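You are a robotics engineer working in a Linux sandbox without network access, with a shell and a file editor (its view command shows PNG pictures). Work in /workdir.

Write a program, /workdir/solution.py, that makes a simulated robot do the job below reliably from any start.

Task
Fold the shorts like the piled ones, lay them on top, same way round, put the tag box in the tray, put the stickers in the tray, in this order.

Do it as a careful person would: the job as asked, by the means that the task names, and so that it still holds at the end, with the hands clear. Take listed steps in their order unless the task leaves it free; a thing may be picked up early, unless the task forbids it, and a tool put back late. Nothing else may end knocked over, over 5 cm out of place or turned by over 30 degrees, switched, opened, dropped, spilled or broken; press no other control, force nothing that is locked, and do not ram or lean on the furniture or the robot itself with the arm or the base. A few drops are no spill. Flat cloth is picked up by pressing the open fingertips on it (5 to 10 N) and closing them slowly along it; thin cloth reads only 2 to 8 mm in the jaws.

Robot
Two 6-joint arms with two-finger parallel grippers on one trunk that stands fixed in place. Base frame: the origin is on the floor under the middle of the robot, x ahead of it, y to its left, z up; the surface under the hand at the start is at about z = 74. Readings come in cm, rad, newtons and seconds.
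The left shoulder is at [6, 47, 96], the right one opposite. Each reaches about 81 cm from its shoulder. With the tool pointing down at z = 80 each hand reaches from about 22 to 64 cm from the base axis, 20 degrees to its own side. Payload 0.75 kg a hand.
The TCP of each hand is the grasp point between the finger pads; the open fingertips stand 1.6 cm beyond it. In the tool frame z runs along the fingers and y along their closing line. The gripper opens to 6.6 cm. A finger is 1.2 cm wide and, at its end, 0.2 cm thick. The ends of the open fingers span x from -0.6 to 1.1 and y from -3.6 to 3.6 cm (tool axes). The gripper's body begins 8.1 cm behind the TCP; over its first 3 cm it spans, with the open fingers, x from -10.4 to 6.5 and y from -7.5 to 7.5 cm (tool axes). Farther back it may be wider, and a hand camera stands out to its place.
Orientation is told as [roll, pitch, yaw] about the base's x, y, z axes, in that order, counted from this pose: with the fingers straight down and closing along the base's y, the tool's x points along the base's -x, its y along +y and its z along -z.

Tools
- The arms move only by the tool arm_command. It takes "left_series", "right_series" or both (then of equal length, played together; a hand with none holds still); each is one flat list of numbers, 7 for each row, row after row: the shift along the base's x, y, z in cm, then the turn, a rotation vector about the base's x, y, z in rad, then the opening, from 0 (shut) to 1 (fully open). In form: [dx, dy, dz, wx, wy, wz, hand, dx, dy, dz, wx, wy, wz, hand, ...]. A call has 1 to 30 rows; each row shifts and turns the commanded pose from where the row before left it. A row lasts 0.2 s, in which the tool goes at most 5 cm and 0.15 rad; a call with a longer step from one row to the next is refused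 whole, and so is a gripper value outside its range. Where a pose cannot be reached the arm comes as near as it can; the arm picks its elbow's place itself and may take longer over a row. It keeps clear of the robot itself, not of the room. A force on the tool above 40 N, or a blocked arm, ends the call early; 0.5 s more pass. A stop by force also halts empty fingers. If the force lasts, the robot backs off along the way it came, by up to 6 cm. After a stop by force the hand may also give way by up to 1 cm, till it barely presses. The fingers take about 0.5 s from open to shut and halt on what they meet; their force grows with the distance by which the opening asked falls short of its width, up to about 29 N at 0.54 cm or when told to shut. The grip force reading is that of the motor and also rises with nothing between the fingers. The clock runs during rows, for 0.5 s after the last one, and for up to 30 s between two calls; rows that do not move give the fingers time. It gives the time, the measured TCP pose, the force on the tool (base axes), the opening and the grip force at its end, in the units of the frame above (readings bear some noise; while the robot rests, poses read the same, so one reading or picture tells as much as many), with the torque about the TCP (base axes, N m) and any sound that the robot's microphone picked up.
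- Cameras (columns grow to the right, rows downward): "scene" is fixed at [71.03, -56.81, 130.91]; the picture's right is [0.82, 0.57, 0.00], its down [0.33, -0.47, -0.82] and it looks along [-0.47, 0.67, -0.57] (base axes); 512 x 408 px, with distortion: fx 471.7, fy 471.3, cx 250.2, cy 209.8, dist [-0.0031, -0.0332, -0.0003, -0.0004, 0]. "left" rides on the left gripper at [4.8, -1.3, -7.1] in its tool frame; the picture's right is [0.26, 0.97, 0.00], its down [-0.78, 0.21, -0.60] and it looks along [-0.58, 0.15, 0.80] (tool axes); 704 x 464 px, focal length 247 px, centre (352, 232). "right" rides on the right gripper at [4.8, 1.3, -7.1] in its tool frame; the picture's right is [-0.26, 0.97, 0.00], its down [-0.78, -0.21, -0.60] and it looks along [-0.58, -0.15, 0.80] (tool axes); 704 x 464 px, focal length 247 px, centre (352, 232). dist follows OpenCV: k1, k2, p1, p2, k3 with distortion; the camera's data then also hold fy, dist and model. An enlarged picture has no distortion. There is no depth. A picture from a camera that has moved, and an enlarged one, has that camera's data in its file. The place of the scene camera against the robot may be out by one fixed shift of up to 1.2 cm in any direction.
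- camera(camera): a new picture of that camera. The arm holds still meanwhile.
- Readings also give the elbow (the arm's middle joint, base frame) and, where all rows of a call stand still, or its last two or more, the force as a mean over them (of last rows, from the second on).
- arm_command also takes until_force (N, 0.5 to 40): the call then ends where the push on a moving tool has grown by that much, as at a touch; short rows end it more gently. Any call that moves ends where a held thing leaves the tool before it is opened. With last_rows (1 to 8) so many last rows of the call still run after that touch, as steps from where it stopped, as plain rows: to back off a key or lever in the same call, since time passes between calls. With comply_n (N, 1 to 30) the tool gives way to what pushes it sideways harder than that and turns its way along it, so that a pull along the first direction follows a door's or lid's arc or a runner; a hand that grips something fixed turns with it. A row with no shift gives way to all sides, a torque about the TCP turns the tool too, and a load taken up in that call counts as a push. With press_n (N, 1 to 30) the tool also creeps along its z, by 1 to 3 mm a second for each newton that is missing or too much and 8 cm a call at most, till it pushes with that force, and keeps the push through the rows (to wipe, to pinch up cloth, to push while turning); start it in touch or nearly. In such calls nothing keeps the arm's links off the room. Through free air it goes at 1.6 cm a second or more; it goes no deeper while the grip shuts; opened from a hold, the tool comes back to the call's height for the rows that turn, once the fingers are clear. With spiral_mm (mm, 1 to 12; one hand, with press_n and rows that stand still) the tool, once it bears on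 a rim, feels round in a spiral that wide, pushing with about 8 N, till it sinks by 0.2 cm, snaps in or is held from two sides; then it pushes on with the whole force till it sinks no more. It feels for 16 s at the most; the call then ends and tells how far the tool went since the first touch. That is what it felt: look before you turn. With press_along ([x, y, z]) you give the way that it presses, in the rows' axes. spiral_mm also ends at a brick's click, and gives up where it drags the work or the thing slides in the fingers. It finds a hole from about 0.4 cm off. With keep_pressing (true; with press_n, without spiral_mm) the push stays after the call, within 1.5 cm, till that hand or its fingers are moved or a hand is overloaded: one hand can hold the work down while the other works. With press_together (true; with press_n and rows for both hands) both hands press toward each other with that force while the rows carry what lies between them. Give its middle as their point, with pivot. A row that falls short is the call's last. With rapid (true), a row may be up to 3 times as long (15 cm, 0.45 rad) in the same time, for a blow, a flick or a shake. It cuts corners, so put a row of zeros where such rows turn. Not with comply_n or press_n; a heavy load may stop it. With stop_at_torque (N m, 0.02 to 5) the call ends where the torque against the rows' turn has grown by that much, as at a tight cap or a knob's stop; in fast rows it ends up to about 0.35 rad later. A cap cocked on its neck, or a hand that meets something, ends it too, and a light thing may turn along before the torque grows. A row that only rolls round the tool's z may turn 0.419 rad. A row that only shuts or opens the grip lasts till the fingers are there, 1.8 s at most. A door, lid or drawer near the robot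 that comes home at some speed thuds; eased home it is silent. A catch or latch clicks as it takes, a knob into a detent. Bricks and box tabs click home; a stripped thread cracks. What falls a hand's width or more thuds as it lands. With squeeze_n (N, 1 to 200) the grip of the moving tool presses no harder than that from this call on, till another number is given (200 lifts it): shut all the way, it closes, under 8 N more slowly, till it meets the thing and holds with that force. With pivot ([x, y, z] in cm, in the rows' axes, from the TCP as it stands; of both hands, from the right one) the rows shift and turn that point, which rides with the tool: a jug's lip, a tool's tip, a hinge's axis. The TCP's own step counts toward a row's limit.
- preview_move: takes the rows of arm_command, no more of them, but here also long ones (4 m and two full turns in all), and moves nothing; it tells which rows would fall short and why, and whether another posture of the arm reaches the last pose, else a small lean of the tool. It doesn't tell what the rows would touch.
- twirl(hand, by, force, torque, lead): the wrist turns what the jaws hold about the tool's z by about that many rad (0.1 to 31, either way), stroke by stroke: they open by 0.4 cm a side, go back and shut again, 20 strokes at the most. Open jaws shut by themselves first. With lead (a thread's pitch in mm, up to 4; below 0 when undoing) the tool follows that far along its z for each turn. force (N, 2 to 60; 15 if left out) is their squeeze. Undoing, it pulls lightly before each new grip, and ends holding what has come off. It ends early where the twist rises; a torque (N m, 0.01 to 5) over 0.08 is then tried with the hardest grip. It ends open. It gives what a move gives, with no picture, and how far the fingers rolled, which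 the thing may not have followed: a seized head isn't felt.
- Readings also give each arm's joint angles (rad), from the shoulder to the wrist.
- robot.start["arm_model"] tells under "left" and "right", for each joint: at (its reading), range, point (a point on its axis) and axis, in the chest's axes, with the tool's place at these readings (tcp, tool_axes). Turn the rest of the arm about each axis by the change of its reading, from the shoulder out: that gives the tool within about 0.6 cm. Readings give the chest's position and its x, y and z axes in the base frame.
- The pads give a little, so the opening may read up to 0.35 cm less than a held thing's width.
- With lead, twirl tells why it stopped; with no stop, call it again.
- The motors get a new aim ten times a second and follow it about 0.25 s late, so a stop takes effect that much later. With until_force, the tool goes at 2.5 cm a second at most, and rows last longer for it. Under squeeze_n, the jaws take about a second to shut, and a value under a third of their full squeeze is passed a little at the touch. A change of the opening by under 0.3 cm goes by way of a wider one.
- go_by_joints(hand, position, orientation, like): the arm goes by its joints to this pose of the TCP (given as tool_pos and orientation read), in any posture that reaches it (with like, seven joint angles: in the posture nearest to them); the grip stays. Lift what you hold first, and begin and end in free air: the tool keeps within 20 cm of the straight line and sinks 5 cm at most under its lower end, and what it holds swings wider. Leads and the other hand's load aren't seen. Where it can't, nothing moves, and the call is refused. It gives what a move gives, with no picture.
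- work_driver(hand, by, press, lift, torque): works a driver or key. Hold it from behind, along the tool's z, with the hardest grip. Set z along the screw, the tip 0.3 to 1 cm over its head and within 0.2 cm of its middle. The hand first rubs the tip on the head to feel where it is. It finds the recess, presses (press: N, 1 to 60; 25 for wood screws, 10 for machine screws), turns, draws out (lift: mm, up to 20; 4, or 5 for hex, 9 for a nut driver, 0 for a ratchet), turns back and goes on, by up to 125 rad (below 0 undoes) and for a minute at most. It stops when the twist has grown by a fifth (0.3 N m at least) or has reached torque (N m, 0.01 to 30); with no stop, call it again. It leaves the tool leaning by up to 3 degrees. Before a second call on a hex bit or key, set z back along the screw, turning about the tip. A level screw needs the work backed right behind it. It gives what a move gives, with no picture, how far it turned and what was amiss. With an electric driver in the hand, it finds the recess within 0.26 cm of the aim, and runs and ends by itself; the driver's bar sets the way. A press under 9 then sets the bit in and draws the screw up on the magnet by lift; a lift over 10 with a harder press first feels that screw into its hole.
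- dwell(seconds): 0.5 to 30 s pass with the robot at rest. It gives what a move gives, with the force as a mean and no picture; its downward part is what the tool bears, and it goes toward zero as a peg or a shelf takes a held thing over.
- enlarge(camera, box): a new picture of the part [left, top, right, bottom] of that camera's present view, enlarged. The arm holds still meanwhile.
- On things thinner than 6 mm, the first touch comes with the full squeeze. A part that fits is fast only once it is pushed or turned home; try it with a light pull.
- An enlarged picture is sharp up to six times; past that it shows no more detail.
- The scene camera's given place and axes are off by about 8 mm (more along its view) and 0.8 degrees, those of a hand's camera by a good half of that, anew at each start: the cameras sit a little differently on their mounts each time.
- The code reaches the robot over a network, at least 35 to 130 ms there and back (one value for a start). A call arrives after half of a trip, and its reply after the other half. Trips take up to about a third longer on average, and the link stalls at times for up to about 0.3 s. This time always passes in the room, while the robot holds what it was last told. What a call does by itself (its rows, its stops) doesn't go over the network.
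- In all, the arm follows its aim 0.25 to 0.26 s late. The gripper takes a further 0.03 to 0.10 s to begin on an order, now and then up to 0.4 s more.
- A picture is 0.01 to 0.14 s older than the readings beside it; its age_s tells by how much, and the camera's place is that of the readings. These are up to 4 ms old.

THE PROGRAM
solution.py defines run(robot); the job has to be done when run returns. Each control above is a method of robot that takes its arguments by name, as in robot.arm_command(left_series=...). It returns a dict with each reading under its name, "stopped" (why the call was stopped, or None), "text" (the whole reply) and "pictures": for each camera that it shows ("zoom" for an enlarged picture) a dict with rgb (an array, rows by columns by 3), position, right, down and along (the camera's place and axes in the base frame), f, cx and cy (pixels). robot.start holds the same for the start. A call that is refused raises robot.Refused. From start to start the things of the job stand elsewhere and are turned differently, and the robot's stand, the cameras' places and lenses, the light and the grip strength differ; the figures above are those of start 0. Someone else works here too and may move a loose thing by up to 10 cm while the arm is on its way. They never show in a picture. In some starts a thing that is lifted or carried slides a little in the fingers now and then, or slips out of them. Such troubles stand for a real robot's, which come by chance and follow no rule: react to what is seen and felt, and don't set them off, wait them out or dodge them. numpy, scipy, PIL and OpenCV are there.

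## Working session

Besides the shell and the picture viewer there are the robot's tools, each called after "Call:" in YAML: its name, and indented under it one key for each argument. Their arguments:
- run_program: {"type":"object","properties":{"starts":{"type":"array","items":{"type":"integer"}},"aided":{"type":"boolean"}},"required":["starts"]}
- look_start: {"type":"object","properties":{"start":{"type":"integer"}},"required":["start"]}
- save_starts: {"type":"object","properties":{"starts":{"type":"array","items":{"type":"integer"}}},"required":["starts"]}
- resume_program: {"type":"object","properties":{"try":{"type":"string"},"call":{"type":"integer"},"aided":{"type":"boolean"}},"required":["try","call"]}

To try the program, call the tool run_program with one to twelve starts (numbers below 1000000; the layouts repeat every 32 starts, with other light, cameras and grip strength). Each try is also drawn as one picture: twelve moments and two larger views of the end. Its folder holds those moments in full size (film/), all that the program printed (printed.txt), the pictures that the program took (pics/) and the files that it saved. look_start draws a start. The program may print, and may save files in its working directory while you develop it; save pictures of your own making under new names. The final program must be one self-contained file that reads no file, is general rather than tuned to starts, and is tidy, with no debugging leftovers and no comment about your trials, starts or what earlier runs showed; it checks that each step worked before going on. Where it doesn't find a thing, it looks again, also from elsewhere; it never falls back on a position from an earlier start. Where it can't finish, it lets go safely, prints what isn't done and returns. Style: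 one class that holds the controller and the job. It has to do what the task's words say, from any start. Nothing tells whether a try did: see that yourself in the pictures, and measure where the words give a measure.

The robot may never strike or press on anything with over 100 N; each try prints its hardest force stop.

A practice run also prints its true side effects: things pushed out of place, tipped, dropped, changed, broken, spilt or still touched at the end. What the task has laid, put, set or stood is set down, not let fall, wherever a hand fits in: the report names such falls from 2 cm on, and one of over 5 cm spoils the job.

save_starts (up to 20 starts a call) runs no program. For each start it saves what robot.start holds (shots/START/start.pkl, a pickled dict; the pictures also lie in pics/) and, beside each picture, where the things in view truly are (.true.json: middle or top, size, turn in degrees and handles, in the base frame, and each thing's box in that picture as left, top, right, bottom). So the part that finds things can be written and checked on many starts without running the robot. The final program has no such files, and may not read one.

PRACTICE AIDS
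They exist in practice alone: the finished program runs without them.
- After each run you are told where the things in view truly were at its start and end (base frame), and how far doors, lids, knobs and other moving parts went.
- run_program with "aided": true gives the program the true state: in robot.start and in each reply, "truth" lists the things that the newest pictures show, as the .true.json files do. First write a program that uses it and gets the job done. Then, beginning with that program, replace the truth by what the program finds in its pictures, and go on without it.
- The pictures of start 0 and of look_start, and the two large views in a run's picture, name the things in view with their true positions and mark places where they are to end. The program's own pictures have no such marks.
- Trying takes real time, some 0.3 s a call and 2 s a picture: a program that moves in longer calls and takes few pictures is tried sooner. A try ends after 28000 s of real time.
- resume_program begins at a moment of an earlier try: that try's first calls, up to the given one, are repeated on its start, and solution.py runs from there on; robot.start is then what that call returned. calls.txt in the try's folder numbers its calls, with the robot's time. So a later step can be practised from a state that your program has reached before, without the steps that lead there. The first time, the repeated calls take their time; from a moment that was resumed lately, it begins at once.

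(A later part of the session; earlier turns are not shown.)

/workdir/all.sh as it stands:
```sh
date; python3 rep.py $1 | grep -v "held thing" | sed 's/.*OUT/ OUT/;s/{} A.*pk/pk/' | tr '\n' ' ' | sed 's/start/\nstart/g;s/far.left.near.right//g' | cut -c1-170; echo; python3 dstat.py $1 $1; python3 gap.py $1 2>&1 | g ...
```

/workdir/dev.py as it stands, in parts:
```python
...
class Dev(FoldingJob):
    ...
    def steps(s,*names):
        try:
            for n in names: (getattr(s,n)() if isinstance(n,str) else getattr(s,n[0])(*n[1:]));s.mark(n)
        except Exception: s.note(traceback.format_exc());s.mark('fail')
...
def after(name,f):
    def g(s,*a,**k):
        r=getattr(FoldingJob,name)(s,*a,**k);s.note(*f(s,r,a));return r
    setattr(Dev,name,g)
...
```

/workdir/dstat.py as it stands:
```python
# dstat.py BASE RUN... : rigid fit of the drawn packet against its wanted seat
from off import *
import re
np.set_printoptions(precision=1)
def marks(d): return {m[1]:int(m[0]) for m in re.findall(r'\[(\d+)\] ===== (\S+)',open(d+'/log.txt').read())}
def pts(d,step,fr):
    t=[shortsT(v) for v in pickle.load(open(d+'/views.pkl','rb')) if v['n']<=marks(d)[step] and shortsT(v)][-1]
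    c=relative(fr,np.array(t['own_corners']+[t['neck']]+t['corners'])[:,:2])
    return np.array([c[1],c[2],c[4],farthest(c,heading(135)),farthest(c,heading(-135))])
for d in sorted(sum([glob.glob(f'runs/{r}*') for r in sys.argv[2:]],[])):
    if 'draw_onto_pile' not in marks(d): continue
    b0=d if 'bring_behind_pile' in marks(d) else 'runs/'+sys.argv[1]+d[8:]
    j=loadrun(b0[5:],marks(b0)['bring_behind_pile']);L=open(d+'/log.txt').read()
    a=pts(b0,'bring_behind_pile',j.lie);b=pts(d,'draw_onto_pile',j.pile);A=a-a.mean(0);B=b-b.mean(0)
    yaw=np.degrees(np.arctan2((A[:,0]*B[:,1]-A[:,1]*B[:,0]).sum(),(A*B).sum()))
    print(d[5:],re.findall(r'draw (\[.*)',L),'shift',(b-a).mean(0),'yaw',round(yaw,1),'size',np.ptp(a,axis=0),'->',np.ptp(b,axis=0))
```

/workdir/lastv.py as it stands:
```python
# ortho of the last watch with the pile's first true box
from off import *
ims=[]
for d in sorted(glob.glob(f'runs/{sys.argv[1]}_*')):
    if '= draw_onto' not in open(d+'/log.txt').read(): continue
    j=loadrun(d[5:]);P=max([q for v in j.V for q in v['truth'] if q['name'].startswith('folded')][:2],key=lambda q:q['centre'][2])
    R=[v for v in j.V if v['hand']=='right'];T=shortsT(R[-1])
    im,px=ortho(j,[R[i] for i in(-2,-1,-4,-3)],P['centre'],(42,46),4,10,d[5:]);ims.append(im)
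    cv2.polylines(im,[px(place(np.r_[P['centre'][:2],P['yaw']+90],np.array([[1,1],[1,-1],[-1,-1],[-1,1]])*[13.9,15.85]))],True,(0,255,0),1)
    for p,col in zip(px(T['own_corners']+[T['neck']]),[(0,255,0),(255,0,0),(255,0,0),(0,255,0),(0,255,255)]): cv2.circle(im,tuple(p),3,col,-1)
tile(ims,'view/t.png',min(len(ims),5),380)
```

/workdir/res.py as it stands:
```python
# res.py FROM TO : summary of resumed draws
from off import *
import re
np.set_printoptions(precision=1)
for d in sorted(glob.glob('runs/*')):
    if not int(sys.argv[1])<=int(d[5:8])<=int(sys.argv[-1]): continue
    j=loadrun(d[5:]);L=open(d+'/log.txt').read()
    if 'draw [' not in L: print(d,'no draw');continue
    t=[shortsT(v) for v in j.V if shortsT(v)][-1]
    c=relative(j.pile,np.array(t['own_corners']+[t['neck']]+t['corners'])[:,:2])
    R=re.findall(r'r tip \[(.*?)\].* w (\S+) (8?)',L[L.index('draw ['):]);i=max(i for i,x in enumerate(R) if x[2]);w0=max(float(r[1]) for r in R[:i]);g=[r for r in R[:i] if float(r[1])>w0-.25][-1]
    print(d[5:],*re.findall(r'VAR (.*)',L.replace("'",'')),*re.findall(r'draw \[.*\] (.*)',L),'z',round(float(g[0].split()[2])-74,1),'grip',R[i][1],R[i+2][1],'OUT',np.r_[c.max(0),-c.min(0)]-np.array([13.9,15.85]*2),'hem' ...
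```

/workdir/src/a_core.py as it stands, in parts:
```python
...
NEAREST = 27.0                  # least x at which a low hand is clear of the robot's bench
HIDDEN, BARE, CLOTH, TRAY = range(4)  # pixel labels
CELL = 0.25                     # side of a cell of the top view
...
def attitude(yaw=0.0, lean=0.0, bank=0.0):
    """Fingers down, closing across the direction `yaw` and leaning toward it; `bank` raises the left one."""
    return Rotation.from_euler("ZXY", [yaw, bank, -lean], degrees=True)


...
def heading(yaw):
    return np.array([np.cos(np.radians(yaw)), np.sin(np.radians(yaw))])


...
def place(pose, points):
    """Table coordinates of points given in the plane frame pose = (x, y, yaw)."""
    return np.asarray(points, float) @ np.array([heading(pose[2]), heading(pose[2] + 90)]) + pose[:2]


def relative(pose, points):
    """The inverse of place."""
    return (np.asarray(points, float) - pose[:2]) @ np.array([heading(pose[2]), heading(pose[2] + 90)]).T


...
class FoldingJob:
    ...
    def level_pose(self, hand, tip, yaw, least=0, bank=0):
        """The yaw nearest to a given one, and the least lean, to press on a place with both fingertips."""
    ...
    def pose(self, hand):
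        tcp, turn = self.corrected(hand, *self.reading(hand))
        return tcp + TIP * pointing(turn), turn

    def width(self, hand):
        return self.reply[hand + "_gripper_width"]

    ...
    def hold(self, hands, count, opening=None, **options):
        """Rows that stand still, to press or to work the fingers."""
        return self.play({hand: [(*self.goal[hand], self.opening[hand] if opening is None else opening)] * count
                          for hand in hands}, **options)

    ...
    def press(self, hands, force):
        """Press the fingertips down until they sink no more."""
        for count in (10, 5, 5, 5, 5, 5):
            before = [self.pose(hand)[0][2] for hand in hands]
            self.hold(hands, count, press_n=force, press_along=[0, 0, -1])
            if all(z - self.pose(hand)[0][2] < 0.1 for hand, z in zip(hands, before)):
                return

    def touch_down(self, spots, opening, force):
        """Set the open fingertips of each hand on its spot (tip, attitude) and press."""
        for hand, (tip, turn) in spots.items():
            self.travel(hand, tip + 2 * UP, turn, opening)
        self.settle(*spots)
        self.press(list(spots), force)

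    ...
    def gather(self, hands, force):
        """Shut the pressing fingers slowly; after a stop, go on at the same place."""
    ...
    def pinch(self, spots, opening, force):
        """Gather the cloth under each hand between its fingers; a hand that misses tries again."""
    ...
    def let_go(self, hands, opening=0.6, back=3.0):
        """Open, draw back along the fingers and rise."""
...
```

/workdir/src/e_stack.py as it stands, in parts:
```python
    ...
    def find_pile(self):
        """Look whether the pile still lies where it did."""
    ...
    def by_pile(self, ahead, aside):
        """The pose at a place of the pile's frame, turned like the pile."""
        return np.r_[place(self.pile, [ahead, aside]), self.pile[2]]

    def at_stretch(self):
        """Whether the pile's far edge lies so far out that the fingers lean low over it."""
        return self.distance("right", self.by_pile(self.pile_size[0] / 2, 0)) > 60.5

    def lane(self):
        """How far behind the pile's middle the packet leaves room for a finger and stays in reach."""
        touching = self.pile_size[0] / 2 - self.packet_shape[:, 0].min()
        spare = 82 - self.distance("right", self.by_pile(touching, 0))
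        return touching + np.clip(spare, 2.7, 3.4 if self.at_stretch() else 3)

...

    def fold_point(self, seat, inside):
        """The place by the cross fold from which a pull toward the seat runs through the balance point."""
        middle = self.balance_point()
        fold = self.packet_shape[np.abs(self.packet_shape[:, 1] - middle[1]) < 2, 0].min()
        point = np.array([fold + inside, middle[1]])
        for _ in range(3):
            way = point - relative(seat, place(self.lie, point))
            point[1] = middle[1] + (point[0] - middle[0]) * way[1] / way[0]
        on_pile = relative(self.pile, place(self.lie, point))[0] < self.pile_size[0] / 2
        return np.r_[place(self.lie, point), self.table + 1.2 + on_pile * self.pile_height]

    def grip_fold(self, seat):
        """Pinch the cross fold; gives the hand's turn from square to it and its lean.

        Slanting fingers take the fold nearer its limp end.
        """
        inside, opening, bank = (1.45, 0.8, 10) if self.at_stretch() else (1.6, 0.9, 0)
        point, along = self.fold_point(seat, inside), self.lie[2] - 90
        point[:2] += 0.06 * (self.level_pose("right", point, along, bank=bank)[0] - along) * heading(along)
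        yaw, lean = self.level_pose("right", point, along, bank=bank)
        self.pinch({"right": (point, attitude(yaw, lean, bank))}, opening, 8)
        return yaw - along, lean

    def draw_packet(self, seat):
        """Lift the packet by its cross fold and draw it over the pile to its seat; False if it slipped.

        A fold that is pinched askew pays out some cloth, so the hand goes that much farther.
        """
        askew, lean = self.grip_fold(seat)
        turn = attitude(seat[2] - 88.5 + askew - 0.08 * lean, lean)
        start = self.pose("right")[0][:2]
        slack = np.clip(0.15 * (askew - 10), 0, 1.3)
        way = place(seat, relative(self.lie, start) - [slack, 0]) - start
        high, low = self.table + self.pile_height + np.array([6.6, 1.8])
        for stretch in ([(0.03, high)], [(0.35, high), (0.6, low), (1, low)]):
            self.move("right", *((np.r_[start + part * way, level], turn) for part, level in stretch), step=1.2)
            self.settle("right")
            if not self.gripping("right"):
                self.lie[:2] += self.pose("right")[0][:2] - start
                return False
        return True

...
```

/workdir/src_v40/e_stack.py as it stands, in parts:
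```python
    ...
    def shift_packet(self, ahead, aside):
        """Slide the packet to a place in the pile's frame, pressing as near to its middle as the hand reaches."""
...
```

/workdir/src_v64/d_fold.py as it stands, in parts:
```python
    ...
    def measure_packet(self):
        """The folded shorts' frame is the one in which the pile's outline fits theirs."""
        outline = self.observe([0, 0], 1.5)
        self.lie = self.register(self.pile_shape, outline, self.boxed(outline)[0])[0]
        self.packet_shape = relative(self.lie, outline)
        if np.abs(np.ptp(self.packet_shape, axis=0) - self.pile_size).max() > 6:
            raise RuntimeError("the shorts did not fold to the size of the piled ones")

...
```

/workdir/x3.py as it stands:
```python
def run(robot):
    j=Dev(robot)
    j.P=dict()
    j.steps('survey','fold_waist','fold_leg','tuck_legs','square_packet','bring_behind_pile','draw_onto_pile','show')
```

```bash
cd /workdir && python3 - <<'E'
p='src/a_core.py';s=open(p).read()
s=s.replace('''HIDDEN, BARE''','''FARTHEST = 95.7                 # greatest x at which cloth is slid sideways
HIDDEN, BARE''',1)
open(p,'w').write(s)
p='src/e_stack.py';s=open(p).read()
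a=s.index('    def lane');b=s.index('    def fold_point')
s=s[:a]+'''    def lane(self, least_gap):
        """How far behind the pile's middle the packet leaves room for a finger, as far as there is space."""
        gap = 3.4 if self.at_stretch() else 3
        touching = self.pile_size[0] / 2 - self.packet_shape[:, 0].min()
        space = FARTHEST - place(self.by_pile(touching, 0), self.packet_shape)[:, 0].max()
        return touching + np.clip(space, least_gap, gap)

    def bring_behind_pile(self):
        """Slide the packet round the pile and line it up with the pile's far edge."""
        self.shift_packet(self.by_pile(self.lane(2.2) - 0.4, self.pile_size[1] + 3))
        self.measure_packet()
        self.find_pile()
        ahead = self.lane(2.8)
        if ahead > self.lane(1.6) + 0.3:
            self.shift_packet(self.by_pile(self.lane(1.6), 0))
        for allowed in (7, 9, 12):
            self.shift_packet(self.by_pile(ahead, 0))
            off, turned = relative(self.pile, self.lie[:2]) - [ahead, 0], abs(self.lie[2] - self.pile[2])
            if np.abs(off).max() < 3 and turned < allowed:
                return
            if turned > 25:
                break
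        raise RuntimeError("the folded shorts could not be lined up with the pile")

'''+s[b:]
a=s.index('    def grip_fold');b=s.index('    def draw_packet')
s=s[:a]+'''    def grip_fold(self, seat):
        """Pinch all layers of the cross fold; gives the hand's turn from square to it and its lean.

        Slanting fingers take the fold nearer its limp end.
        """
        inside, opening, bank = (1.45, 0.8, 10) if self.at_stretch() else (1.6, 0.9, 0)
        for attempt in range(3):
            if attempt:
                self.let_go(["right"], opening)
                bank += 4
            point, along = self.fold_point(seat, inside), self.lie[2] - 90
            point[:2] += 0.06 * (self.level_pose("right", point, along, bank=bank)[0] - along) * heading(along)
            yaw, lean = self.level_pose("right", point, along, bank=bank)
            self.pinch({"right": (point, attitude(yaw, lean, bank))}, opening, 8)
            if self.width("right") > 0.55:
                break
        return yaw - along, lean

'''+s[b:]
open(p,'w').write(s)
E
cat >> dev.py <<'E'
after('pinch',lambda s,r,a:("pinched",*[s.width(h) for h in a[0]]))
E
python3 mk2.py x3.py
```

```text
undefined: set()
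```

Call:
run_program:
  starts: [1,33,65,97,129,25,57,89,121,58,122,81]
  aided: true

```text
start 1: the program ran to its end; ended at 485 s after 308 calls; force stops 0; side effects: none; picture: runs/070_start1/film.png
truly, at the start (base frame, cm): red shorts middle [53.8, -28.0, 74.3], its own corners (two of the hem, then the upper outer ends) [[30.0, 3.7, 74.6], [30.0, -59.7, 74.6], [78.0, -47.8, 74.7], [77.9, -8.5, 75.1]], the middle of its top edge [78.0, -28.0, 74.2], 100% lying open; tag box middle [31.6, 14.6, 75.4], turned 27.0 degrees; order tray top [53.0, 16.0, 74.4], turned -90.0 degrees; stickers middle [40.9, 11.5, 75.3], turned 91.0 degrees; tray middle [53.0, 16.0, 76.0], turned -90.0 degrees
truly, at the end (base frame, cm): red shorts middle [49.2, -77.6, 78.1], its own corners (two of the hem, then the upper outer ends) [[53.8, -93.0, 77.6], [56.4, -95.3, 77.4], [64.3, -84.4, 77.7], [62.5, -83.7, 79.2]], the middle of its top edge [64.9, -65.2, 78.8], 31% lying open; tag box middle [31.6, 14.6, 75.4], turned 27.0 degrees; order tray top [53.0, 16.0, 74.4], turned -90.0 degrees; stickers middle [40.9, 11.5, 75.3], turned 91.0 degrees

start 33: the program ran to its end; ended at 403 s after 271 calls; force stops 0; side effects: none; picture: runs/070_start33/film.png
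truly, at the start (base frame, cm): red shorts middle [53.8, -28.0, 74.3], its own corners (two of the hem, then the upper outer ends) [[30.0, 3.7, 74.6], [30.0, -59.7, 74.6], [78.0, -47.8, 74.7], [77.9, -8.5, 75.1]], the middle of its top edge [78.0, -28.0, 74.2], 100% lying open; tag box middle [31.6, 14.6, 75.4], turned 27.0 degrees; order tray top [53.0, 16.0, 74.4], turned -90.0 degrees; stickers middle [40.9, 11.5, 75.3], turned 91.0 degrees; tray middle [53.0, 16.0, 76.0], turned -90.0 degrees
truly, at the end (base frame, cm): red shorts middle [82.6, -75.7, 74.9], its own corners (two of the hem, then the upper outer ends) [[87.3, -92.6, 74.1], [92.9, -93.2, 74.2], [99.2, -79.9, 74.6], [97.8, -77.8, 75.8]], the middle of its top edge [96.0, -60.3, 74.3], 34% lying open; tag box middle [31.6, 14.6, 75.4], turned 27.0 degrees; order tray top [53.0, 16.0, 74.4], turned -90.0 degrees; stickers middle [40.9, 11.5, 75.3], turned 91.0 degrees; folded red shorts middle [51.7, -79.1, 76.4], turned -93.0 degrees; folded red shorts middle [51.0, -80.0, 74.8], turned -95.0 degrees

start 65: the program ran to its end; ended at 447 s after 300 calls; force stops 0; side effects: none; picture: runs/070_start65/film.png
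truly, at the start (base frame, cm): red shorts middle [53.8, -28.0, 74.3], its own corners (two of the hem, then the upper outer ends) [[30.0, 3.7, 74.6], [30.0, -59.7, 74.6], [78.0, -47.8, 74.7], [77.9, -8.5, 75.1]], the middle of its top edge [78.0, -28.0, 74.2], 100% lying open; tag box middle [31.6, 14.6, 75.4], turned 27.0 degrees; order tray top [53.0, 16.0, 74.4], turned -90.0 degrees; stickers middle [40.9, 11.5, 75.3], turned 91.0 degrees; tray middle [53.0, 16.0, 76.0], turned -90.0 degrees
truly, at the end (base frame, cm): red shorts middle [50.2, -77.2, 78.1], its own corners (two of the hem, then the upper outer ends) [[53.1, -92.8, 77.3], [54.5, -95.9, 76.1], [63.0, -86.1, 74.6], [62.1, -85.5, 77.8]], the middle of its top edge [66.7, -67.2, 74.9], 30% lying open; tag box middle [31.6, 14.6, 75.4], turned 27.0 degrees; order tray top [53.0, 16.0, 74.4], turned -90.0 degrees; stickers middle [40.9, 11.5, 75.3], turned 91.0 degrees; folded red shorts middle [47.2, -78.8, 76.4], turned -84.0 degrees; folded red shorts middle [47.2, -79.9, 74.8], turned -88.0 degrees

start 97: the program ran to its end; ended at 492 s after 322 calls; force stops 0; side effects: none; picture: runs/070_start97/film.png
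truly, at the start (base frame, cm): red shorts middle [53.8, -28.0, 74.3], its own corners (two of the hem, then the upper outer ends) [[30.0, 3.7, 74.6], [30.0, -59.7, 74.6], [78.0, -47.8, 74.7], [77.9, -8.5, 75.1]], the middle of its top edge [78.0, -28.0, 74.2], 100% lying open; tag box middle [31.6, 14.6, 75.4], turned 27.0 degrees; order tray top [53.0, 16.0, 74.4], turned -90.0 degrees; stickers middle [40.9, 11.5, 75.3], turned 91.0 degrees; tray middle [53.0, 16.0, 76.0], turned -90.0 degrees
truly, at the end (base frame, cm): red shorts middle [50.3, -77.3, 78.1], its own corners (two of the hem, then the upper outer ends) [[54.0, -95.4, 76.0], [55.0, -95.3, 78.1], [65.2, -83.9, 77.6], [63.7, -84.6, 79.4]], the middle of its top edge [66.6, -65.6, 78.8], 31% lying open; tag box middle [31.6, 14.6, 75.4], turned 27.0 degrees; order tray top [53.0, 16.0, 74.4], turned -90.0 degrees; stickers middle [40.9, 11.5, 75.3], turned 91.0 degrees

start 129: the program ran to its end; ended at 484 s after 310 calls; force stops 0; side effects: none; picture: runs/070_start129/film.png
truly, at the start (base frame, cm): red shorts middle [53.8, -28.0, 74.3], its own corners (two of the hem, then the upper outer ends) [[30.0, 3.7, 74.6], [30.0, -59.7, 74.6], [78.0, -47.8, 74.7], [77.9, -8.5, 75.1]], the middle of its top edge [78.0, -28.0, 74.2], 100% lying open; tag box middle [31.6, 14.6, 75.4], turned 27.0 degrees; order tray top [53.0, 16.0, 74.4], turned -90.0 degrees; stickers middle [40.9, 11.5, 75.3], turned 91.0 degrees; tray middle [53.0, 16.0, 76.0], turned -90.0 degrees
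truly, at the end (base frame, cm): red shorts middle [50.5, -77.0, 78.3], its own corners (two of the hem, then the upper outer ends) [[57.2, -88.2, 78.0], [57.7, -92.5, 77.2], [64.6, -84.9, 74.5], [63.8, -83.9, 78.1]], the middle of its top edge [65.7, -65.6, 75.3], 27% lying open; tag box middle [31.6, 14.6, 75.4], turned 27.0 degrees; order tray top [53.0, 16.0, 74.4], turned -90.0 degrees; stickers middle [40.9, 11.5, 75.3], turned 91.0 degrees; folded red shorts middle [48.0, -78.7, 76.4], turned -86.0 degrees; folded red shorts middle [47.6, -79.8, 74.8], turned -88.0 degrees

start 25: the program ran to its end; ended at 437 s after 277 calls; force stops 0; side effects: none; picture: runs/070_start25/film.png
truly, at the start (base frame, cm): red shorts middle [53.8, -28.0, 74.3], its own corners (two of the hem, then the upper outer ends) [[30.0, 3.7, 74.6], [30.0, -59.7, 74.6], [78.0, -47.8, 74.7], [77.9, -8.5, 75.1]], the middle of its top edge [78.0, -28.0, 74.2], 100% lying open; tag box middle [38.6, 24.1, 75.4], turned 49.0 degrees; order tray top [53.0, 16.0, 74.4], turned -90.0 degrees; stickers middle [38.6, 11.6, 75.3], turned -79.0 degrees; tray middle [53.0, 16.0, 76.0], turned -90.0 degrees
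truly, at the end (base frame, cm): red shorts middle [46.5, -74.1, 78.0], its own corners (two of the hem, then the upper outer ends) [[55.1, -88.9, 77.4], [58.0, -90.0, 78.0], [61.7, -79.7, 77.6], [59.8, -77.8, 79.1]], the middle of its top edge [59.6, -60.0, 77.5], 31% lying open; tag box middle [38.6, 24.1, 75.4], turned 49.0 degrees; order tray top [53.0, 16.0, 74.4], turned -90.0 degrees; stickers middle [38.6, 11.6, 75.3], turned -79.0 degrees

start 57: the program ran to its end; ended at 466 s after 302 calls; force stops 0; side effects: none; picture: runs/070_start57/film.png
truly, at the start (base frame, cm): red shorts middle [53.8, -28.0, 74.3], its own corners (two of the hem, then the upper outer ends) [[30.0, 3.7, 74.6], [30.0, -59.7, 74.6], [78.0, -47.8, 74.7], [77.9, -8.5, 75.1]], the middle of its top edge [78.0, -28.0, 74.2], 100% lying open; tag box middle [38.6, 24.1, 75.4], turned 49.0 degrees; order tray top [53.0, 16.0, 74.4], turned -90.0 degrees; stickers middle [38.6, 11.6, 75.3], turned -79.0 degrees; tray middle [53.0, 16.0, 76.0], turned -90.0 degrees
truly, at the end (base frame, cm): red shorts middle [49.7, -74.7, 78.2], its own corners (two of the hem, then the upper outer ends) [[56.2, -88.6, 77.3], [58.6, -91.6, 75.8], [66.0, -80.1, 76.6], [63.2, -79.6, 79.4]], the middle of its top edge [64.2, -61.0, 78.4], 32% lying open; tag box middle [38.6, 24.1, 75.4], turned 49.0 degrees; order tray top [53.0, 16.0, 74.4], turned -90.0 degrees; stickers middle [38.6, 11.6, 75.3], turned -79.0 degrees

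start 89: the program ran to its end; ended at 440 s after 288 calls; force stops 0; side effects: none; picture: runs/070_start89/film.png
truly, at the start (base frame, cm): red shorts middle [53.8, -28.0, 74.3], its own corners (two of the hem, then the upper outer ends) [[30.0, 3.7, 74.6], [30.0, -59.7, 74.6], [78.0, -47.8, 74.7], [77.9, -8.5, 75.1]], the middle of its top edge [78.0, -28.0, 74.2], 100% lying open; tag box middle [38.6, 24.1, 75.4], turned 49.0 degrees; order tray top [53.0, 16.0, 74.4], turned -90.0 degrees; stickers middle [38.6, 11.6, 75.3], turned -79.0 degrees; tray middle [53.0, 16.0, 76.0], turned -90.0 degrees
truly, at the end (base frame, cm): red shorts middle [51.1, -75.1, 78.2], its own corners (two of the hem, then the upper outer ends) [[56.9, -90.4, 76.6], [58.9, -92.3, 75.3], [66.7, -79.5, 75.0], [62.9, -81.5, 78.7]], the middle of its top edge [65.2, -62.2, 79.0], 31% lying open; tag box middle [38.6, 24.1, 75.4], turned 49.0 degrees; order tray top [53.0, 16.0, 74.4], turned -90.0 degrees; stickers middle [38.6, 11.6, 75.3], turned -79.0 degrees

start 121: the program ran to its end; ended at 427 s after 290 calls; force stops 0; side effects: none; picture: runs/070_start121/film.png
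truly, at the start (base frame, cm): red shorts middle [53.8, -28.0, 74.3], its own corners (two of the hem, then the upper outer ends) [[30.0, 3.7, 74.6], [30.0, -59.7, 74.6], [78.0, -47.8, 74.7], [77.9, -8.5, 75.1]], the middle of its top edge [78.0, -28.0, 74.2], 100% lying open; tag box middle [38.6, 24.1, 75.4], turned 49.0 degrees; order tray top [53.0, 16.0, 74.4], turned -90.0 degrees; stickers middle [38.6, 11.6, 75.3], turned -79.0 degrees; tray middle [53.0, 16.0, 76.0], turned -90.0 degrees
truly, at the end (base frame, cm): red shorts middle [47.8, -75.0, 78.1], its own corners (two of the hem, then the upper outer ends) [[53.6, -91.7, 77.4], [56.3, -92.6, 77.4], [63.7, -81.0, 77.7], [62.6, -79.1, 79.6]], the middle of its top edge [62.7, -61.2, 77.7], 32% lying open; tag box middle [38.6, 24.1, 75.4], turned 49.0 degrees; order tray top [53.0, 16.0, 74.4], turned -90.0 degrees; stickers middle [38.6, 11.6, 75.3], turned -79.0 degrees

start 58: the program ran to its end; ended at 440 s after 285 calls; force stops 0; side effects: none; picture: runs/070_start58/film.png
truly, at the start (base frame, cm): red shorts middle [48.8, -38.0, 74.3], its own corners (two of the hem, then the upper outer ends) [[25.0, -6.3, 74.6], [25.0, -69.7, 74.6], [73.0, -57.8, 74.7], [72.9, -18.5, 75.1]], the middle of its top edge [73.0, -38.0, 74.2], 100% lying open; tag box middle [34.4, 12.5, 75.4], turned 113.0 degrees; order tray top [48.0, 6.0, 74.4], turned -90.0 degrees; stickers middle [32.5, 2.0, 75.3], turned 33.0 degrees; tray middle [48.0, 6.0, 76.0], turned -90.0 degrees
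truly, at the end (base frame, cm): red shorts middle [42.9, -86.3, 78.0], its own corners (two of the hem, then the upper outer ends) [[48.6, -103.2, 77.2], [49.9, -103.7, 78.1], [58.3, -91.7, 74.9], [56.2, -92.1, 80.0]], the middle of its top edge [58.3, -73.7, 77.0], 30% lying open; tag box middle [34.4, 12.5, 75.4], turned 113.0 degrees; order tray top [48.0, 6.0, 74.4], turned -90.0 degrees; stickers middle [32.5, 2.0, 75.3], turned 33.0 degrees

start 122: the program ran to its end; ended at 443 s after 286 calls; force stops 0; side effects: none; picture: runs/070_start122/film.png
truly, at the start (base frame, cm): red shorts middle [48.8, -38.0, 74.3], its own corners (two of the hem, then the upper outer ends) [[25.0, -6.3, 74.6], [25.0, -69.7, 74.6], [73.0, -57.8, 74.7], [72.9, -18.5, 75.1]], the middle of its top edge [73.0, -38.0, 74.2], 100% lying open; tag box middle [34.4, 12.5, 75.4], turned 113.0 degrees; order tray top [48.0, 6.0, 74.4], turned -90.0 degrees; stickers middle [32.5, 2.0, 75.3], turned 33.0 degrees; tray middle [48.0, 6.0, 76.0], turned -90.0 degrees
truly, at the end (base frame, cm): red shorts middle [42.2, -86.8, 78.0], its own corners (two of the hem, then the upper outer ends) [[48.0, -103.9, 77.3], [49.2, -104.3, 77.7], [58.4, -91.9, 77.5], [55.4, -93.7, 79.1]], the middle of its top edge [57.4, -75.3, 79.6], 32% lying open; tag box middle [34.4, 12.5, 75.4], turned 113.0 degrees; order tray top [48.0, 6.0, 74.4], turned -90.0 degrees; stickers middle [32.5, 2.0, 75.3], turned 33.0 degrees

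start 81: the program ran to its end; ended at 413 s after 277 calls; force stops 0; side effects: none; picture: runs/070_start81/film.png
truly, at the start (base frame, cm): red shorts middle [48.8, -33.0, 74.3], its own corners (two of the hem, then the upper outer ends) [[25.0, -1.3, 74.6], [25.0, -64.7, 74.6], [73.0, -52.8, 74.7], [72.9, -13.5, 75.1]], the middle of its top edge [73.0, -33.0, 74.2], 100% lying open; tag box middle [32.5, 17.0, 75.4], turned -133.0 degrees; order tray top [48.0, 11.0, 74.4], turned -90.0 degrees; stickers middle [35.4, 4.8, 75.3], turned 6.0 degrees; tray middle [48.0, 11.0, 76.0], turned -90.0 degrees
truly, at the end (base frame, cm): red shorts middle [45.4, -81.6, 78.1], its own corners (two of the hem, then the upper outer ends) [[52.8, -97.8, 77.3], [54.1, -98.3, 78.1], [61.3, -86.2, 77.6], [59.4, -87.2, 78.6]], the middle of its top edge [59.8, -68.0, 79.3], 31% lying open; tag box middle [32.5, 17.0, 75.4], turned -133.0 degrees; order tray top [48.0, 11.0, 74.4], turned -90.0 degrees; stickers middle [35.4, 4.8, 75.3], turned 6.0 degrees
```

```bash
cd /workdir && sh all.sh 070; for d in runs/070_*; do echo $d $(sed -n '/===== square_packet/,$p' $d/log.txt | grep "shift\|pinched\|\] packet" | sed 's/.*got//;s/.*pinched/P/;s/.*packet \[.*\] \[/pk[/'); done
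```

```text
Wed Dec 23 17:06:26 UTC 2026

start1 pk [27.6 29.2]   OUT  [-1.1 -1. 2.4 0.7] h 3.1 0.31 
start121 pk [27.7 30. ]   OUT  [-0.8 0.1 0.5 -0.2] h 3.3 0.32 
start122 pk [28.3 31.2]   OUT  [0.5 -0.9 1.4 -0.1] h 3.0 0.32 
start129 pk [27.2 29.7]     !     raise RuntimeError("the shorts do not lie flush with the pile")     ! RuntimeError: the shorts do not lie flush with the pile 
start25 pk [27.4 30. ]   OUT  [-2.7 1.4 2.2 -2.7] h 2.6 0.31 
start33 pk [27.5 30.6]     !     raise RuntimeError(f"the {hand} hand cannot press at {np.round(tip)}")     ! RuntimeError: the right hand cannot press at [ 72. -79.  75.
start57 pk [27.9 30.3]   OUT  [1.5 -0.1 -2.2 -1.1] h 4.5 0.32 
start58 pk [28.2 31.2]   OUT  [0.4 -0.7 0.6 -0.8] h 3.4 0.3 
start65 pk [27.  29.8]     !     raise RuntimeError("the shorts do not lie flush with the pile")     ! RuntimeError: the shorts do not lie flush with the pile 
start81 pk [27.5 30.2]   OUT  [-0.5 -0.1 1.3 -0.8] h 3.4 0.31 
start89 pk [26.6 30.5]   OUT  [2.3 -0.4 -1.2 -0.4] h 3.3 0.31 
start97 pk [27.6 31.1]   OUT  [0.8 0.4 2.3 0.9] h 2.8 0.31 

070_start1 ['[-11.6   1.6] -59.12 42'] shift [-1.4 -0.4] yaw -5.5 size [27.7 32.3] -> [28.7 31.1]
070_start121 ['[-12.3   1.8] -71.01 36'] shift [-1.2  0.2] yaw 1.0 size [28.1 32.1] -> [27.8 31.4]
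070_start122 ['[-12.6   1.9] -80.52 40'] shift [-0.6 -0.3] yaw -0.9 size [28.1 31.7] -> [29.5 30.3]
070_start25 ['[-12.1   1.9] -72.21 29'] shift [-2.5  0.8] yaw 7.1 size [27.3 31.6] -> [27.6 30. ]
070_start57 ['[-12.5   1.9] -71.23 32'] shift [0.8 0.5] yaw 0.8 size [27.7 32. ] -> [27.  30.6]
070_start58 ['[-12.4   2. ] -80.66 40'] shift [ 0.  -0.1] yaw 0.2 size [28.5 32.6] -> [28.6 30.5]
070_start81 ['[-12.4   2.1] -78.42 31'] shift [-0.6 -0.2] yaw -2.1 size [28.  31.9] -> [28.5 30.6]
070_start89 ['[-11.8   1.6] -70.55 35'] shift [1.7 0.2] yaw -1.2 size [28.2 32.8] -> [28.7 30.6]
070_start97 ['[-11.9   1.9] -63.18 40'] shift [-0.9 -0.9] yaw -7.7 size [27.2 31.9] -> [30.4 32.6]
run k q lean gap finger-pile fold-finger zopen zshut grip lifted
70 97 25 40 3.0 1.7 1.3 2.3 1.4 8.0 6.3
70 122 11 40 3.1 1.7 1.4 2.1 1.7 8.4 5.0
70 57 17 32 3.2 1.8 1.5 2.2 1.4 7.3 6.0
70 81 7 31 3.3 1.9 1.4 1.4 1.7 8.1 7.7
70 89 17 35 3.6 2.3 1.3 1.8 1.4 8.5 7.6
70 121 17 36 3.7 2.6 1.1 1.3 1.4 9.2 8.1
70 1 30 42 3.6 2.6 1.0 2.3 1.7 7.6 7.0
70 58 11 40 3.7 2.8 0.9 1.6 1.6 8.2 6.3
runs/070_start1 [-0.5 -0.4 1.3] pk[28.4 31.6] [-0.1 0.3 2.2] P 0.76
runs/070_start121 [-0.1 0. 1.4] pk[28.6 31.5] [-0.1 0.2 2.1] P 0.92
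runs/070_start122 [0.1 0.2 1.3] pk[28.1 31.5] [-0.6 -0.2 1.6] P 0.82
runs/070_start129 [-0.5 -0.4 0.5] pk[29.2 31.3] [-0.5 0. 1.3] [ 0. -0.6 -1.8] P 0.39 P 0.78
runs/070_start25 [-0. -0.1 1.8] pk[27.3 31.3] [-0.7 -0.1 0.4] P 0.88
runs/070_start33 [-0.5 0. 1.7] pk[27.7 31.4] [ 0.4 1.9 13.3] [1.6 1.6 7.3]
runs/070_start57 [-0.3 -0.1 1.1] pk[28.3 31.3] [-0.5 -0.3 2. ] P 0.73
runs/070_start58 [-0.2 -0.1 1.6] pk[28.8 31.6] [-0.1 -0.1 1.9] P 0.43 P 0.82
runs/070_start65 [-0.4 0. 1.7] pk[28.1 30.9] [0.1 0.9 5.9] P 0.35 P 0.54 P 0.61
runs/070_start81 [-0.1 0.1 1. ] pk[27.9 31.4] [-0.5 -0.2 1.8] P 0.81
runs/070_start89 [-0.6 0.2 1. ] pk[27.1 31. ] [-0.2 -0.1 2.7] P 0.85
runs/070_start97 [-0.2 0.2 1.8] pk[28.4 31.1] [-0.3 -0.1 2.4] P 0.8
```

View /workdir/view/t.png

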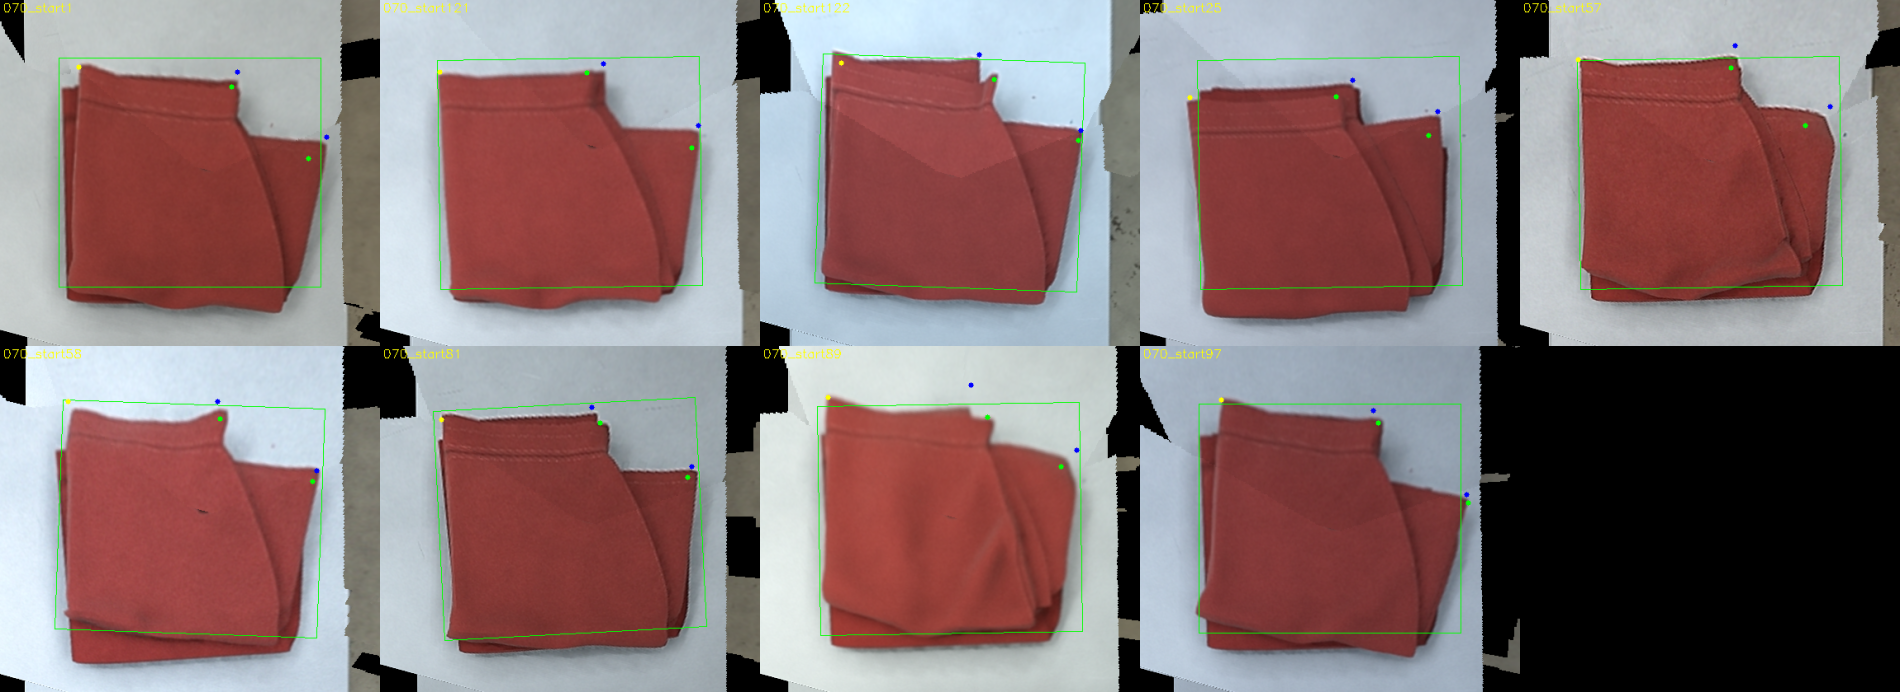

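```bash
cd /workdir && sed -n '/draw \[/,/stack/p' runs/070_start129/log.txt | cut -c1-125 | head -32; echo;  sed -n '/===== square/,$p' runs/070_start33/log.txt | cut -c1-150 | grep -v "^\[[0-9]*\]   \. [rl] tip.*w [06]\.[0-9]*  $" | sed -n '6,26p'
```

```text
[272] draw [-12.1   1.6] -56.67 40
[273]   . r tip [ 70.3 -79.3  76.5] goal [ 69.6 -79.1  77.2] F [-8.7, 4.6, 13.2] w 5.25  
[274]   . r tip [ 69.9 -79.1  76.3] goal [ 69.6 -79.1  77.2] F [12.4, -4.6, 3.2] w 5.23  
[275]   . r tip [ 69.4 -78.9  76.2] goal [ 69.6 -79.1  77.2] F [10.7, -4.4, 0.4] w 5.23  
[276]   . r tip [ 69.2 -78.8  76.2] goal [ 69.6 -79.1  77.2] F [5.8, -1.5, 0.2] w 5.25  
[277]   . r tip [ 69.6 -79.   76.1] goal [ 69.6 -79.1  76.1] F [-9.0, 5.0, 10.4] w 5.25 8 
[278]   . r tip [ 69.6 -79.2  75.2] goal [ 69.6 -79.1  75.2] F [-7.2, 3.0, 10.8] w 0.39 8 
[279]   . r tip [ 69.6 -79.2  75.2] goal [ 69.6 -79.1  75.2] F [-7.5, 3.7, 11.4] w 0.39  
[279] pinched 0.39
[280]   . r tip [ 70.5 -78.1  75.6] goal [ 69.6 -79.1  75.2] F [-3.9, 4.7, 12.8] w 5.25  
[281]   . r tip [ 67.4 -77.5  80.9] goal [ 68.  -77.6  84.3] F [10.7, -4.2, -5.8] w 5.33  
[282]   . r tip [ 69.  -78.9  75.5] goal [ 69.6 -78.8  77.2] F [-6.1, 2.6, 3.9] w 5.33  
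[283]   . r tip [ 69.1 -78.9  75.6] goal [ 69.6 -78.8  77.2] F [-4.9, 2.5, -0.4] w 5.33  
[284]   . r tip [ 69.2 -78.6  75.8] goal [ 69.6 -78.8  77.2] F [2.2, -0.7, -6.5] w 5.33  
[285]   . r tip [ 69.6 -78.8  76.9] goal [ 69.6 -78.8  77.2] F [3.9, -0.9, -4.9] w 5.33  
[286]   . r tip [ 70.2 -78.9  76. ] goal [ 69.6 -78.8  76. ] F [-9.8, 4.3, 4.2] w 5.33 8 
[287]   . r tip [ 70.6 -78.8  75.3] goal [ 69.6 -78.8  75.3] F [-9.2, 4.1, 8.3] w 5.25 8 
[288]   . r tip [ 70.7 -78.9  75.3] goal [ 69.6 -78.8  75.3] F [-13.2, 6.0, 12.0] w 5.25 8 
[289]   . r tip [ 71.2 -78.7  75.2] goal [ 69.6 -78.8  75.2] F [-5.2, 2.4, 11.2] w 0.78 8 
[290]   . r tip [ 71.2 -78.7  75.2] goal [ 69.6 -78.8  75.2] F [-5.1, 2.5, 11.1] w 0.78  
[290] pinched 0.78
[291]   . r tip [ 71.  -78.7  81.5] goal [ 70.3 -78.7  83.7] F [-13.2, 3.9, 0.8] w 0.7  
[292]   . r tip [ 70.2 -78.7  81.1] goal [ 70.3 -78.7  83.7] F [18.2, -6.2, -5.3] w 0.7  
[293]   . r tip [ 70.1 -78.8  82.2] goal [ 70.3 -78.7  83.7] F [3.8, -0.8, -6.1] w 0.7  
[294]   . r tip [ 70.4 -78.7  83.5] goal [ 70.3 -78.7  83.7] F [20.6, -6.6, -4.6] w 0.7  
[295]   . r tip [ 41.4 -77.8  81.5] goal [ 40.6 -78.   78.9] F [7.5, -3.1, -4.7] w 0.7  
[296]   . r tip [ 41.1 -77.9  80.9] goal [ 40.6 -78.   78.9] F [0.1, 0.6, 1.7] w 0.7  
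[297]   . r tip [ 40.6 -78.   79.4] goal [ 40.6 -78.   78.9] F [-0.8, 2.0, 4.5] w 0.73  
[298]   . r tip [ 40.7 -78.   79.2] goal [ 40.6 -78.   78.9] F [-0.3, 3.1, 6.5] w 0.73  
[299]   . r tip [ 40.3 -78.3  78.9] goal [ 40.6 -78.   78.9] F [-1.5, 2.4, 4.5] w 3.33  
[300]   . r tip [ 36.8 -78.1  78.6] goal [ 37.1 -77.9  79.2] F [3.3, -3.0, -2.5] w 3.33  
[301]   . r tip [ 36.6 -78.2  78.6] goal [ 37.1 -77.9  79.2] F [2.6, -2.9, -2.0] w 5.33  

[208]   . r tip [ 77.9 -43.5  75.7] goal [ 77.4 -46.6  75.7] F [-4.4, 2.8, 10.2] w 6.58 9.28 
[212] T [[83.8, -61.1, 74.1], [89.2, -62.3, 74.2], [96.8, -49.6, 74.6], [95.5, -47.4, 75.8]] [95.4, -29.8, 74.4] 78.1
[218] shift [ 82.1 -45.8  -0.9] got [-0.5  0.   1.7]
[226] packet [ 81.6 -45.9   1.1] [27.7 31.4]
[234] pile again [ 51.3 -78.   -1. ]
[239]   . r tip [ 72.9 -41.4  75.8] goal [ 72.1 -41.3  75.8] F [-5.7, 0.2, 12.1] w 6.58 12 
[240]   . r tip [ 73.1 -41.4  75.8] goal [ 72.1 -41.3  75.8] F [-4.8, -0.4, 13.6] w 6.58 12 
[241]   . r tip [ 73.6 -70.9  75.5] goal [ 71.2 -73.1  75.5] F [-5.9, 5.4, 13.3] w 6.58 12 
[242]   . r tip [ 73.4 -73.6  75.5] goal [ 70.9 -76.   75.5] F [-6.3, 8.0, 13.5] w 6.6 12 
[246] T [[87.5, -91.7, 74.1], [93.1, -91.8, 74.2], [98.3, -78.0, 74.6], [96.6, -76.1, 75.7]] [93.0, -58.8, 74.3] 78.0
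[252] shift [ 81.7 -78.6  -1. ] got [ 0.4  1.9 13.3]
[257]   . r tip [ 70.9 -73.7  75.5] goal [ 70.  -73.6  75.5] F [-3.8, 1.4, 9.0] w 6.6 12 
[258]   . r tip [ 71.1 -73.8  75.4] goal [ 70.  -73.6  75.4] F [-4.2, 2.8, 12.8] w 6.6 12 
[259]   . r tip [ 71.7 -73.7  75.4] goal [ 70.7 -72.9  75.4] F [-11.6, 3.7, 13.0] w 6.58 12 
[260]   . r tip [ 71.7 -73.7  75.4] goal [ 70.8 -72.2  75.4] F [7.6, -4.3, 11.7] w 6.58 12 
[261]   . r tip [ 71.7 -73.6  75.4] goal [ 70.9 -71.6  75.4] F [7.8, -6.0, 11.6] w 6.55 12 
[265] T [[87.3, -92.6, 74.1], [92.9, -93.2, 74.2], [99.2, -79.9, 74.6], [97.8, -77.8, 75.8]] [96.0, -60.3, 74.3] 78.1
[271] shift [ 81.7 -78.6  -1. ] got [1.6 1.6 7.3]
[271] ===== bring_behind_pile 402.9
[271] draw [-11.9   1.6] -44.2 47
[271] Traceback (most recent call last):
```

```bash
cd /workdir && python3 - <<'E'
p='src/a_core.py';s=open(p).read()
s=s.replace('FARTHEST = 95.7','FARTHEST = 95.0')
open(p,'w').write(s)
p='src/e_stack.py';s=open(p).read()
a=s.index('    def grip_fold');b=s.index('    def draw_packet')
s=s[:a]+'''    def sink_beside_pile(self):
        """Narrow the jaws while the nearer finger still rests on the pile's edge."""
        while self.pose("right")[0][2] > self.table + 1.7 and self.opening["right"] > 0.55:
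            self.hold(["right"], 2, self.opening["right"] - 0.1, press_n=8, press_along=[0, 0, -1])
            self.press(["right"], 8)

    def grip_fold(self, seat):
        """Pinch all layers of the cross fold; gives the hand's turn from square to it and its lean.

        Slanting fingers take the fold nearer its limp end.
        """
        inside, opening, bank = (1.45, 0.8, 10) if self.at_stretch() else (1.6, 0.9, 0)
        point, along = self.fold_point(seat, inside), self.lie[2] - 90
        point[:2] += 0.06 * (self.level_pose("right", point, along, bank=bank)[0] - along) * heading(along)
        yaw, lean = self.level_pose("right", point, along, bank=bank)
        for least in (0.5, 0.4, 0.1):
            self.touch_down({"right": (point, attitude(yaw, lean, bank))}, opening, 8)
            self.sink_beside_pile()
            self.gather(["right"], 8)
            if self.width("right") > least:
                return yaw - along, lean
            self.let_go(["right"], 0.35, back=0)
        raise RuntimeError("the fingers got no hold of the cross fold")

'''+s[b:]
open(p,'w').write(s)
E
cat > x8.py <<'E'
def run(robot):
    j,k=resumed(robot)
    j.steps('draw_onto_pile')
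E
python3 mk3.py x8.py 070 bring_behind_pile
```

```text
070_start1 276; 070_start121 255; 070_start122 254; 070_start129 272; 070_start25 243; 070_start33 271; 070_start57 270; 070_start58 243; 070_start65 253; 070_start81 242; 070_start89 256; 070_start97 290; undefined: set() 1004383
```

Call:
resume_program:
  try: "070_start129"
  call: 272
  aided: true

```text
start 129: the program ran to its end; ended at 506 s after 54 calls; force stops 0; side effects: none; picture: runs/071_start129/film.png
truly, at the start (base frame, cm): red shorts middle [53.8, -28.0, 74.3], its own corners (two of the hem, then the upper outer ends) [[30.0, 3.7, 74.6], [30.0, -59.7, 74.6], [78.0, -47.8, 74.7], [77.9, -8.5, 75.1]], the middle of its top edge [78.0, -28.0, 74.2], 100% lying open; tag box middle [31.6, 14.6, 75.4], turned 27.0 degrees; order tray top [53.0, 16.0, 74.4], turned -90.0 degrees; stickers middle [40.9, 11.5, 75.3], turned 91.0 degrees; tray middle [53.0, 16.0, 76.0], turned -90.0 degrees
truly, at the end (base frame, cm): red shorts middle [50.7, -78.7, 78.0], its own corners (two of the hem, then the upper outer ends) [[50.9, -95.8, 76.4], [54.8, -96.6, 75.4], [65.1, -87.2, 74.8], [61.8, -88.0, 79.0]], the middle of its top edge [68.3, -70.3, 78.0], 32% lying open; tag box middle [31.6, 14.6, 75.4], turned 27.0 degrees; order tray top [53.0, 16.0, 74.4], turned -90.0 degrees; stickers middle [40.9, 11.5, 75.3], turned 91.0 degrees; folded red shorts middle [50.2, -78.7, 76.4], turned -88.0 degrees; folded red shorts middle [49.9, -80.1, 74.8], turned -91.0 degrees
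```

```bash
cd /workdir; d=$(ls -d runs/* | tail -1); echo $d; sed -n '/draw \[/,/stack/p' $d/log.txt | cut -c1-125 | head -24; python3 res.py 71 99
```

```text
runs/071_start129
[272] draw [-12.1   1.6] -56.67 40
[273]   . r tip [ 70.3 -79.2  76.4] goal [ 69.6 -79.1  77.2] F [-5.7, 2.2, 11.5] w 5.28  
[274]   . r tip [ 69.9 -79.   76.2] goal [ 69.6 -79.1  77.2] F [13.8, -5.2, 3.1] w 5.23  
[275]   . r tip [ 69.5 -78.8  76.2] goal [ 69.6 -79.1  77.2] F [12.3, -4.7, -0.8] w 5.23  
[276]   . r tip [ 69.2 -78.7  76.2] goal [ 69.6 -79.1  77.2] F [3.0, 0.1, -1.1] w 5.23  
[277]   . r tip [ 69.6 -78.9  76.1] goal [ 69.6 -79.1  76.1] F [-8.8, 4.7, 11.3] w 5.25 8 
[278]   . r tip [ 69.6 -79.   76. ] goal [ 69.6 -79.1  76. ] F [-8.6, 3.7, 9.1] w 4.63 8 
[279]   . r tip [ 69.7 -79.   75.9] goal [ 69.6 -79.1  75.9] F [-6.6, 4.4, 11.9] w 4.63 8 
[280]   . r tip [ 69.7 -79.   75.8] goal [ 69.6 -79.1  75.8] F [-8.0, 4.9, 11.3] w 4.63 8 
[281]   . r tip [ 69.7 -79.1  75.6] goal [ 69.6 -79.1  75.6] F [-6.9, 4.4, 10.5] w 3.87 8 
[282]   . r tip [ 69.7 -79.1  75.6] goal [ 69.6 -79.1  75.6] F [-8.7, 4.5, 11.6] w 3.9 8 
[283]   . r tip [ 69.7 -79.3  75.3] goal [ 69.6 -79.1  75.3] F [-0.8, 1.3, 9.7] w 0.39 8 
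[284]   . r tip [ 69.7 -79.3  75.2] goal [ 69.6 -79.1  75.3] F [-10.3, 4.9, 11.4] w 0.39  
[285]   . r tip [ 70.  -78.9  75.3] goal [ 69.6 -79.1  75.3] F [-5.2, 2.7, 10.8] w 2.24  
[286]   . r tip [ 68.8 -79.1  78.7] goal [ 69.6 -79.1  82.3] F [13.7, -5.0, -5.5] w 2.29  
[287]   . r tip [ 69.3 -79.3  76.2] goal [ 69.6 -79.1  77.2] F [-8.7, 4.3, 6.8] w 5.28  
[288]   . r tip [ 69.3 -79.3  76.1] goal [ 69.6 -79.1  77.2] F [4.7, -2.0, 0.8] w 5.28  
[289]   . r tip [ 69.3 -79.1  76. ] goal [ 69.6 -79.1  77.2] F [13.3, -6.2, -3.5] w 5.28  
[290]   . r tip [ 69.2 -79.   76.1] goal [ 69.6 -79.1  77.2] F [3.9, -2.0, -4.2] w 5.28  
[291]   . r tip [ 69.9 -79.1  75.9] goal [ 69.6 -79.1  75.9] F [-9.0, 4.2, 7.8] w 5.28 8 
[292]   . r tip [ 70.  -79.1  75.7] goal [ 69.6 -79.1  75.7] F [-9.6, 3.7, 9.9] w 5.28 8 
[293]   . r tip [ 70.  -79.1  75.6] goal [ 69.6 -79.1  75.6] F [-11.7, 6.4, 12.3] w 5.3 8 
[294]   . r tip [ 70.4 -79.2  75.2] goal [ 69.6 -79.1  75.2] F [-6.5, 2.4, 10.5] w 0.39 8 
[295]   . r tip [ 70.4 -79.2  75.2] goal [ 69.6 -79.1  75.2] F [-7.1, 2.2, 10.9] w 0.39  
071_start129 -56.67 40 z 1.7 grip 0.39 0.39 OUT [ 2.9 -1.8  3.   2.7] hem [ -0.2 -17.8] [  3.7 -18.5] h 3.1 0.32 
```

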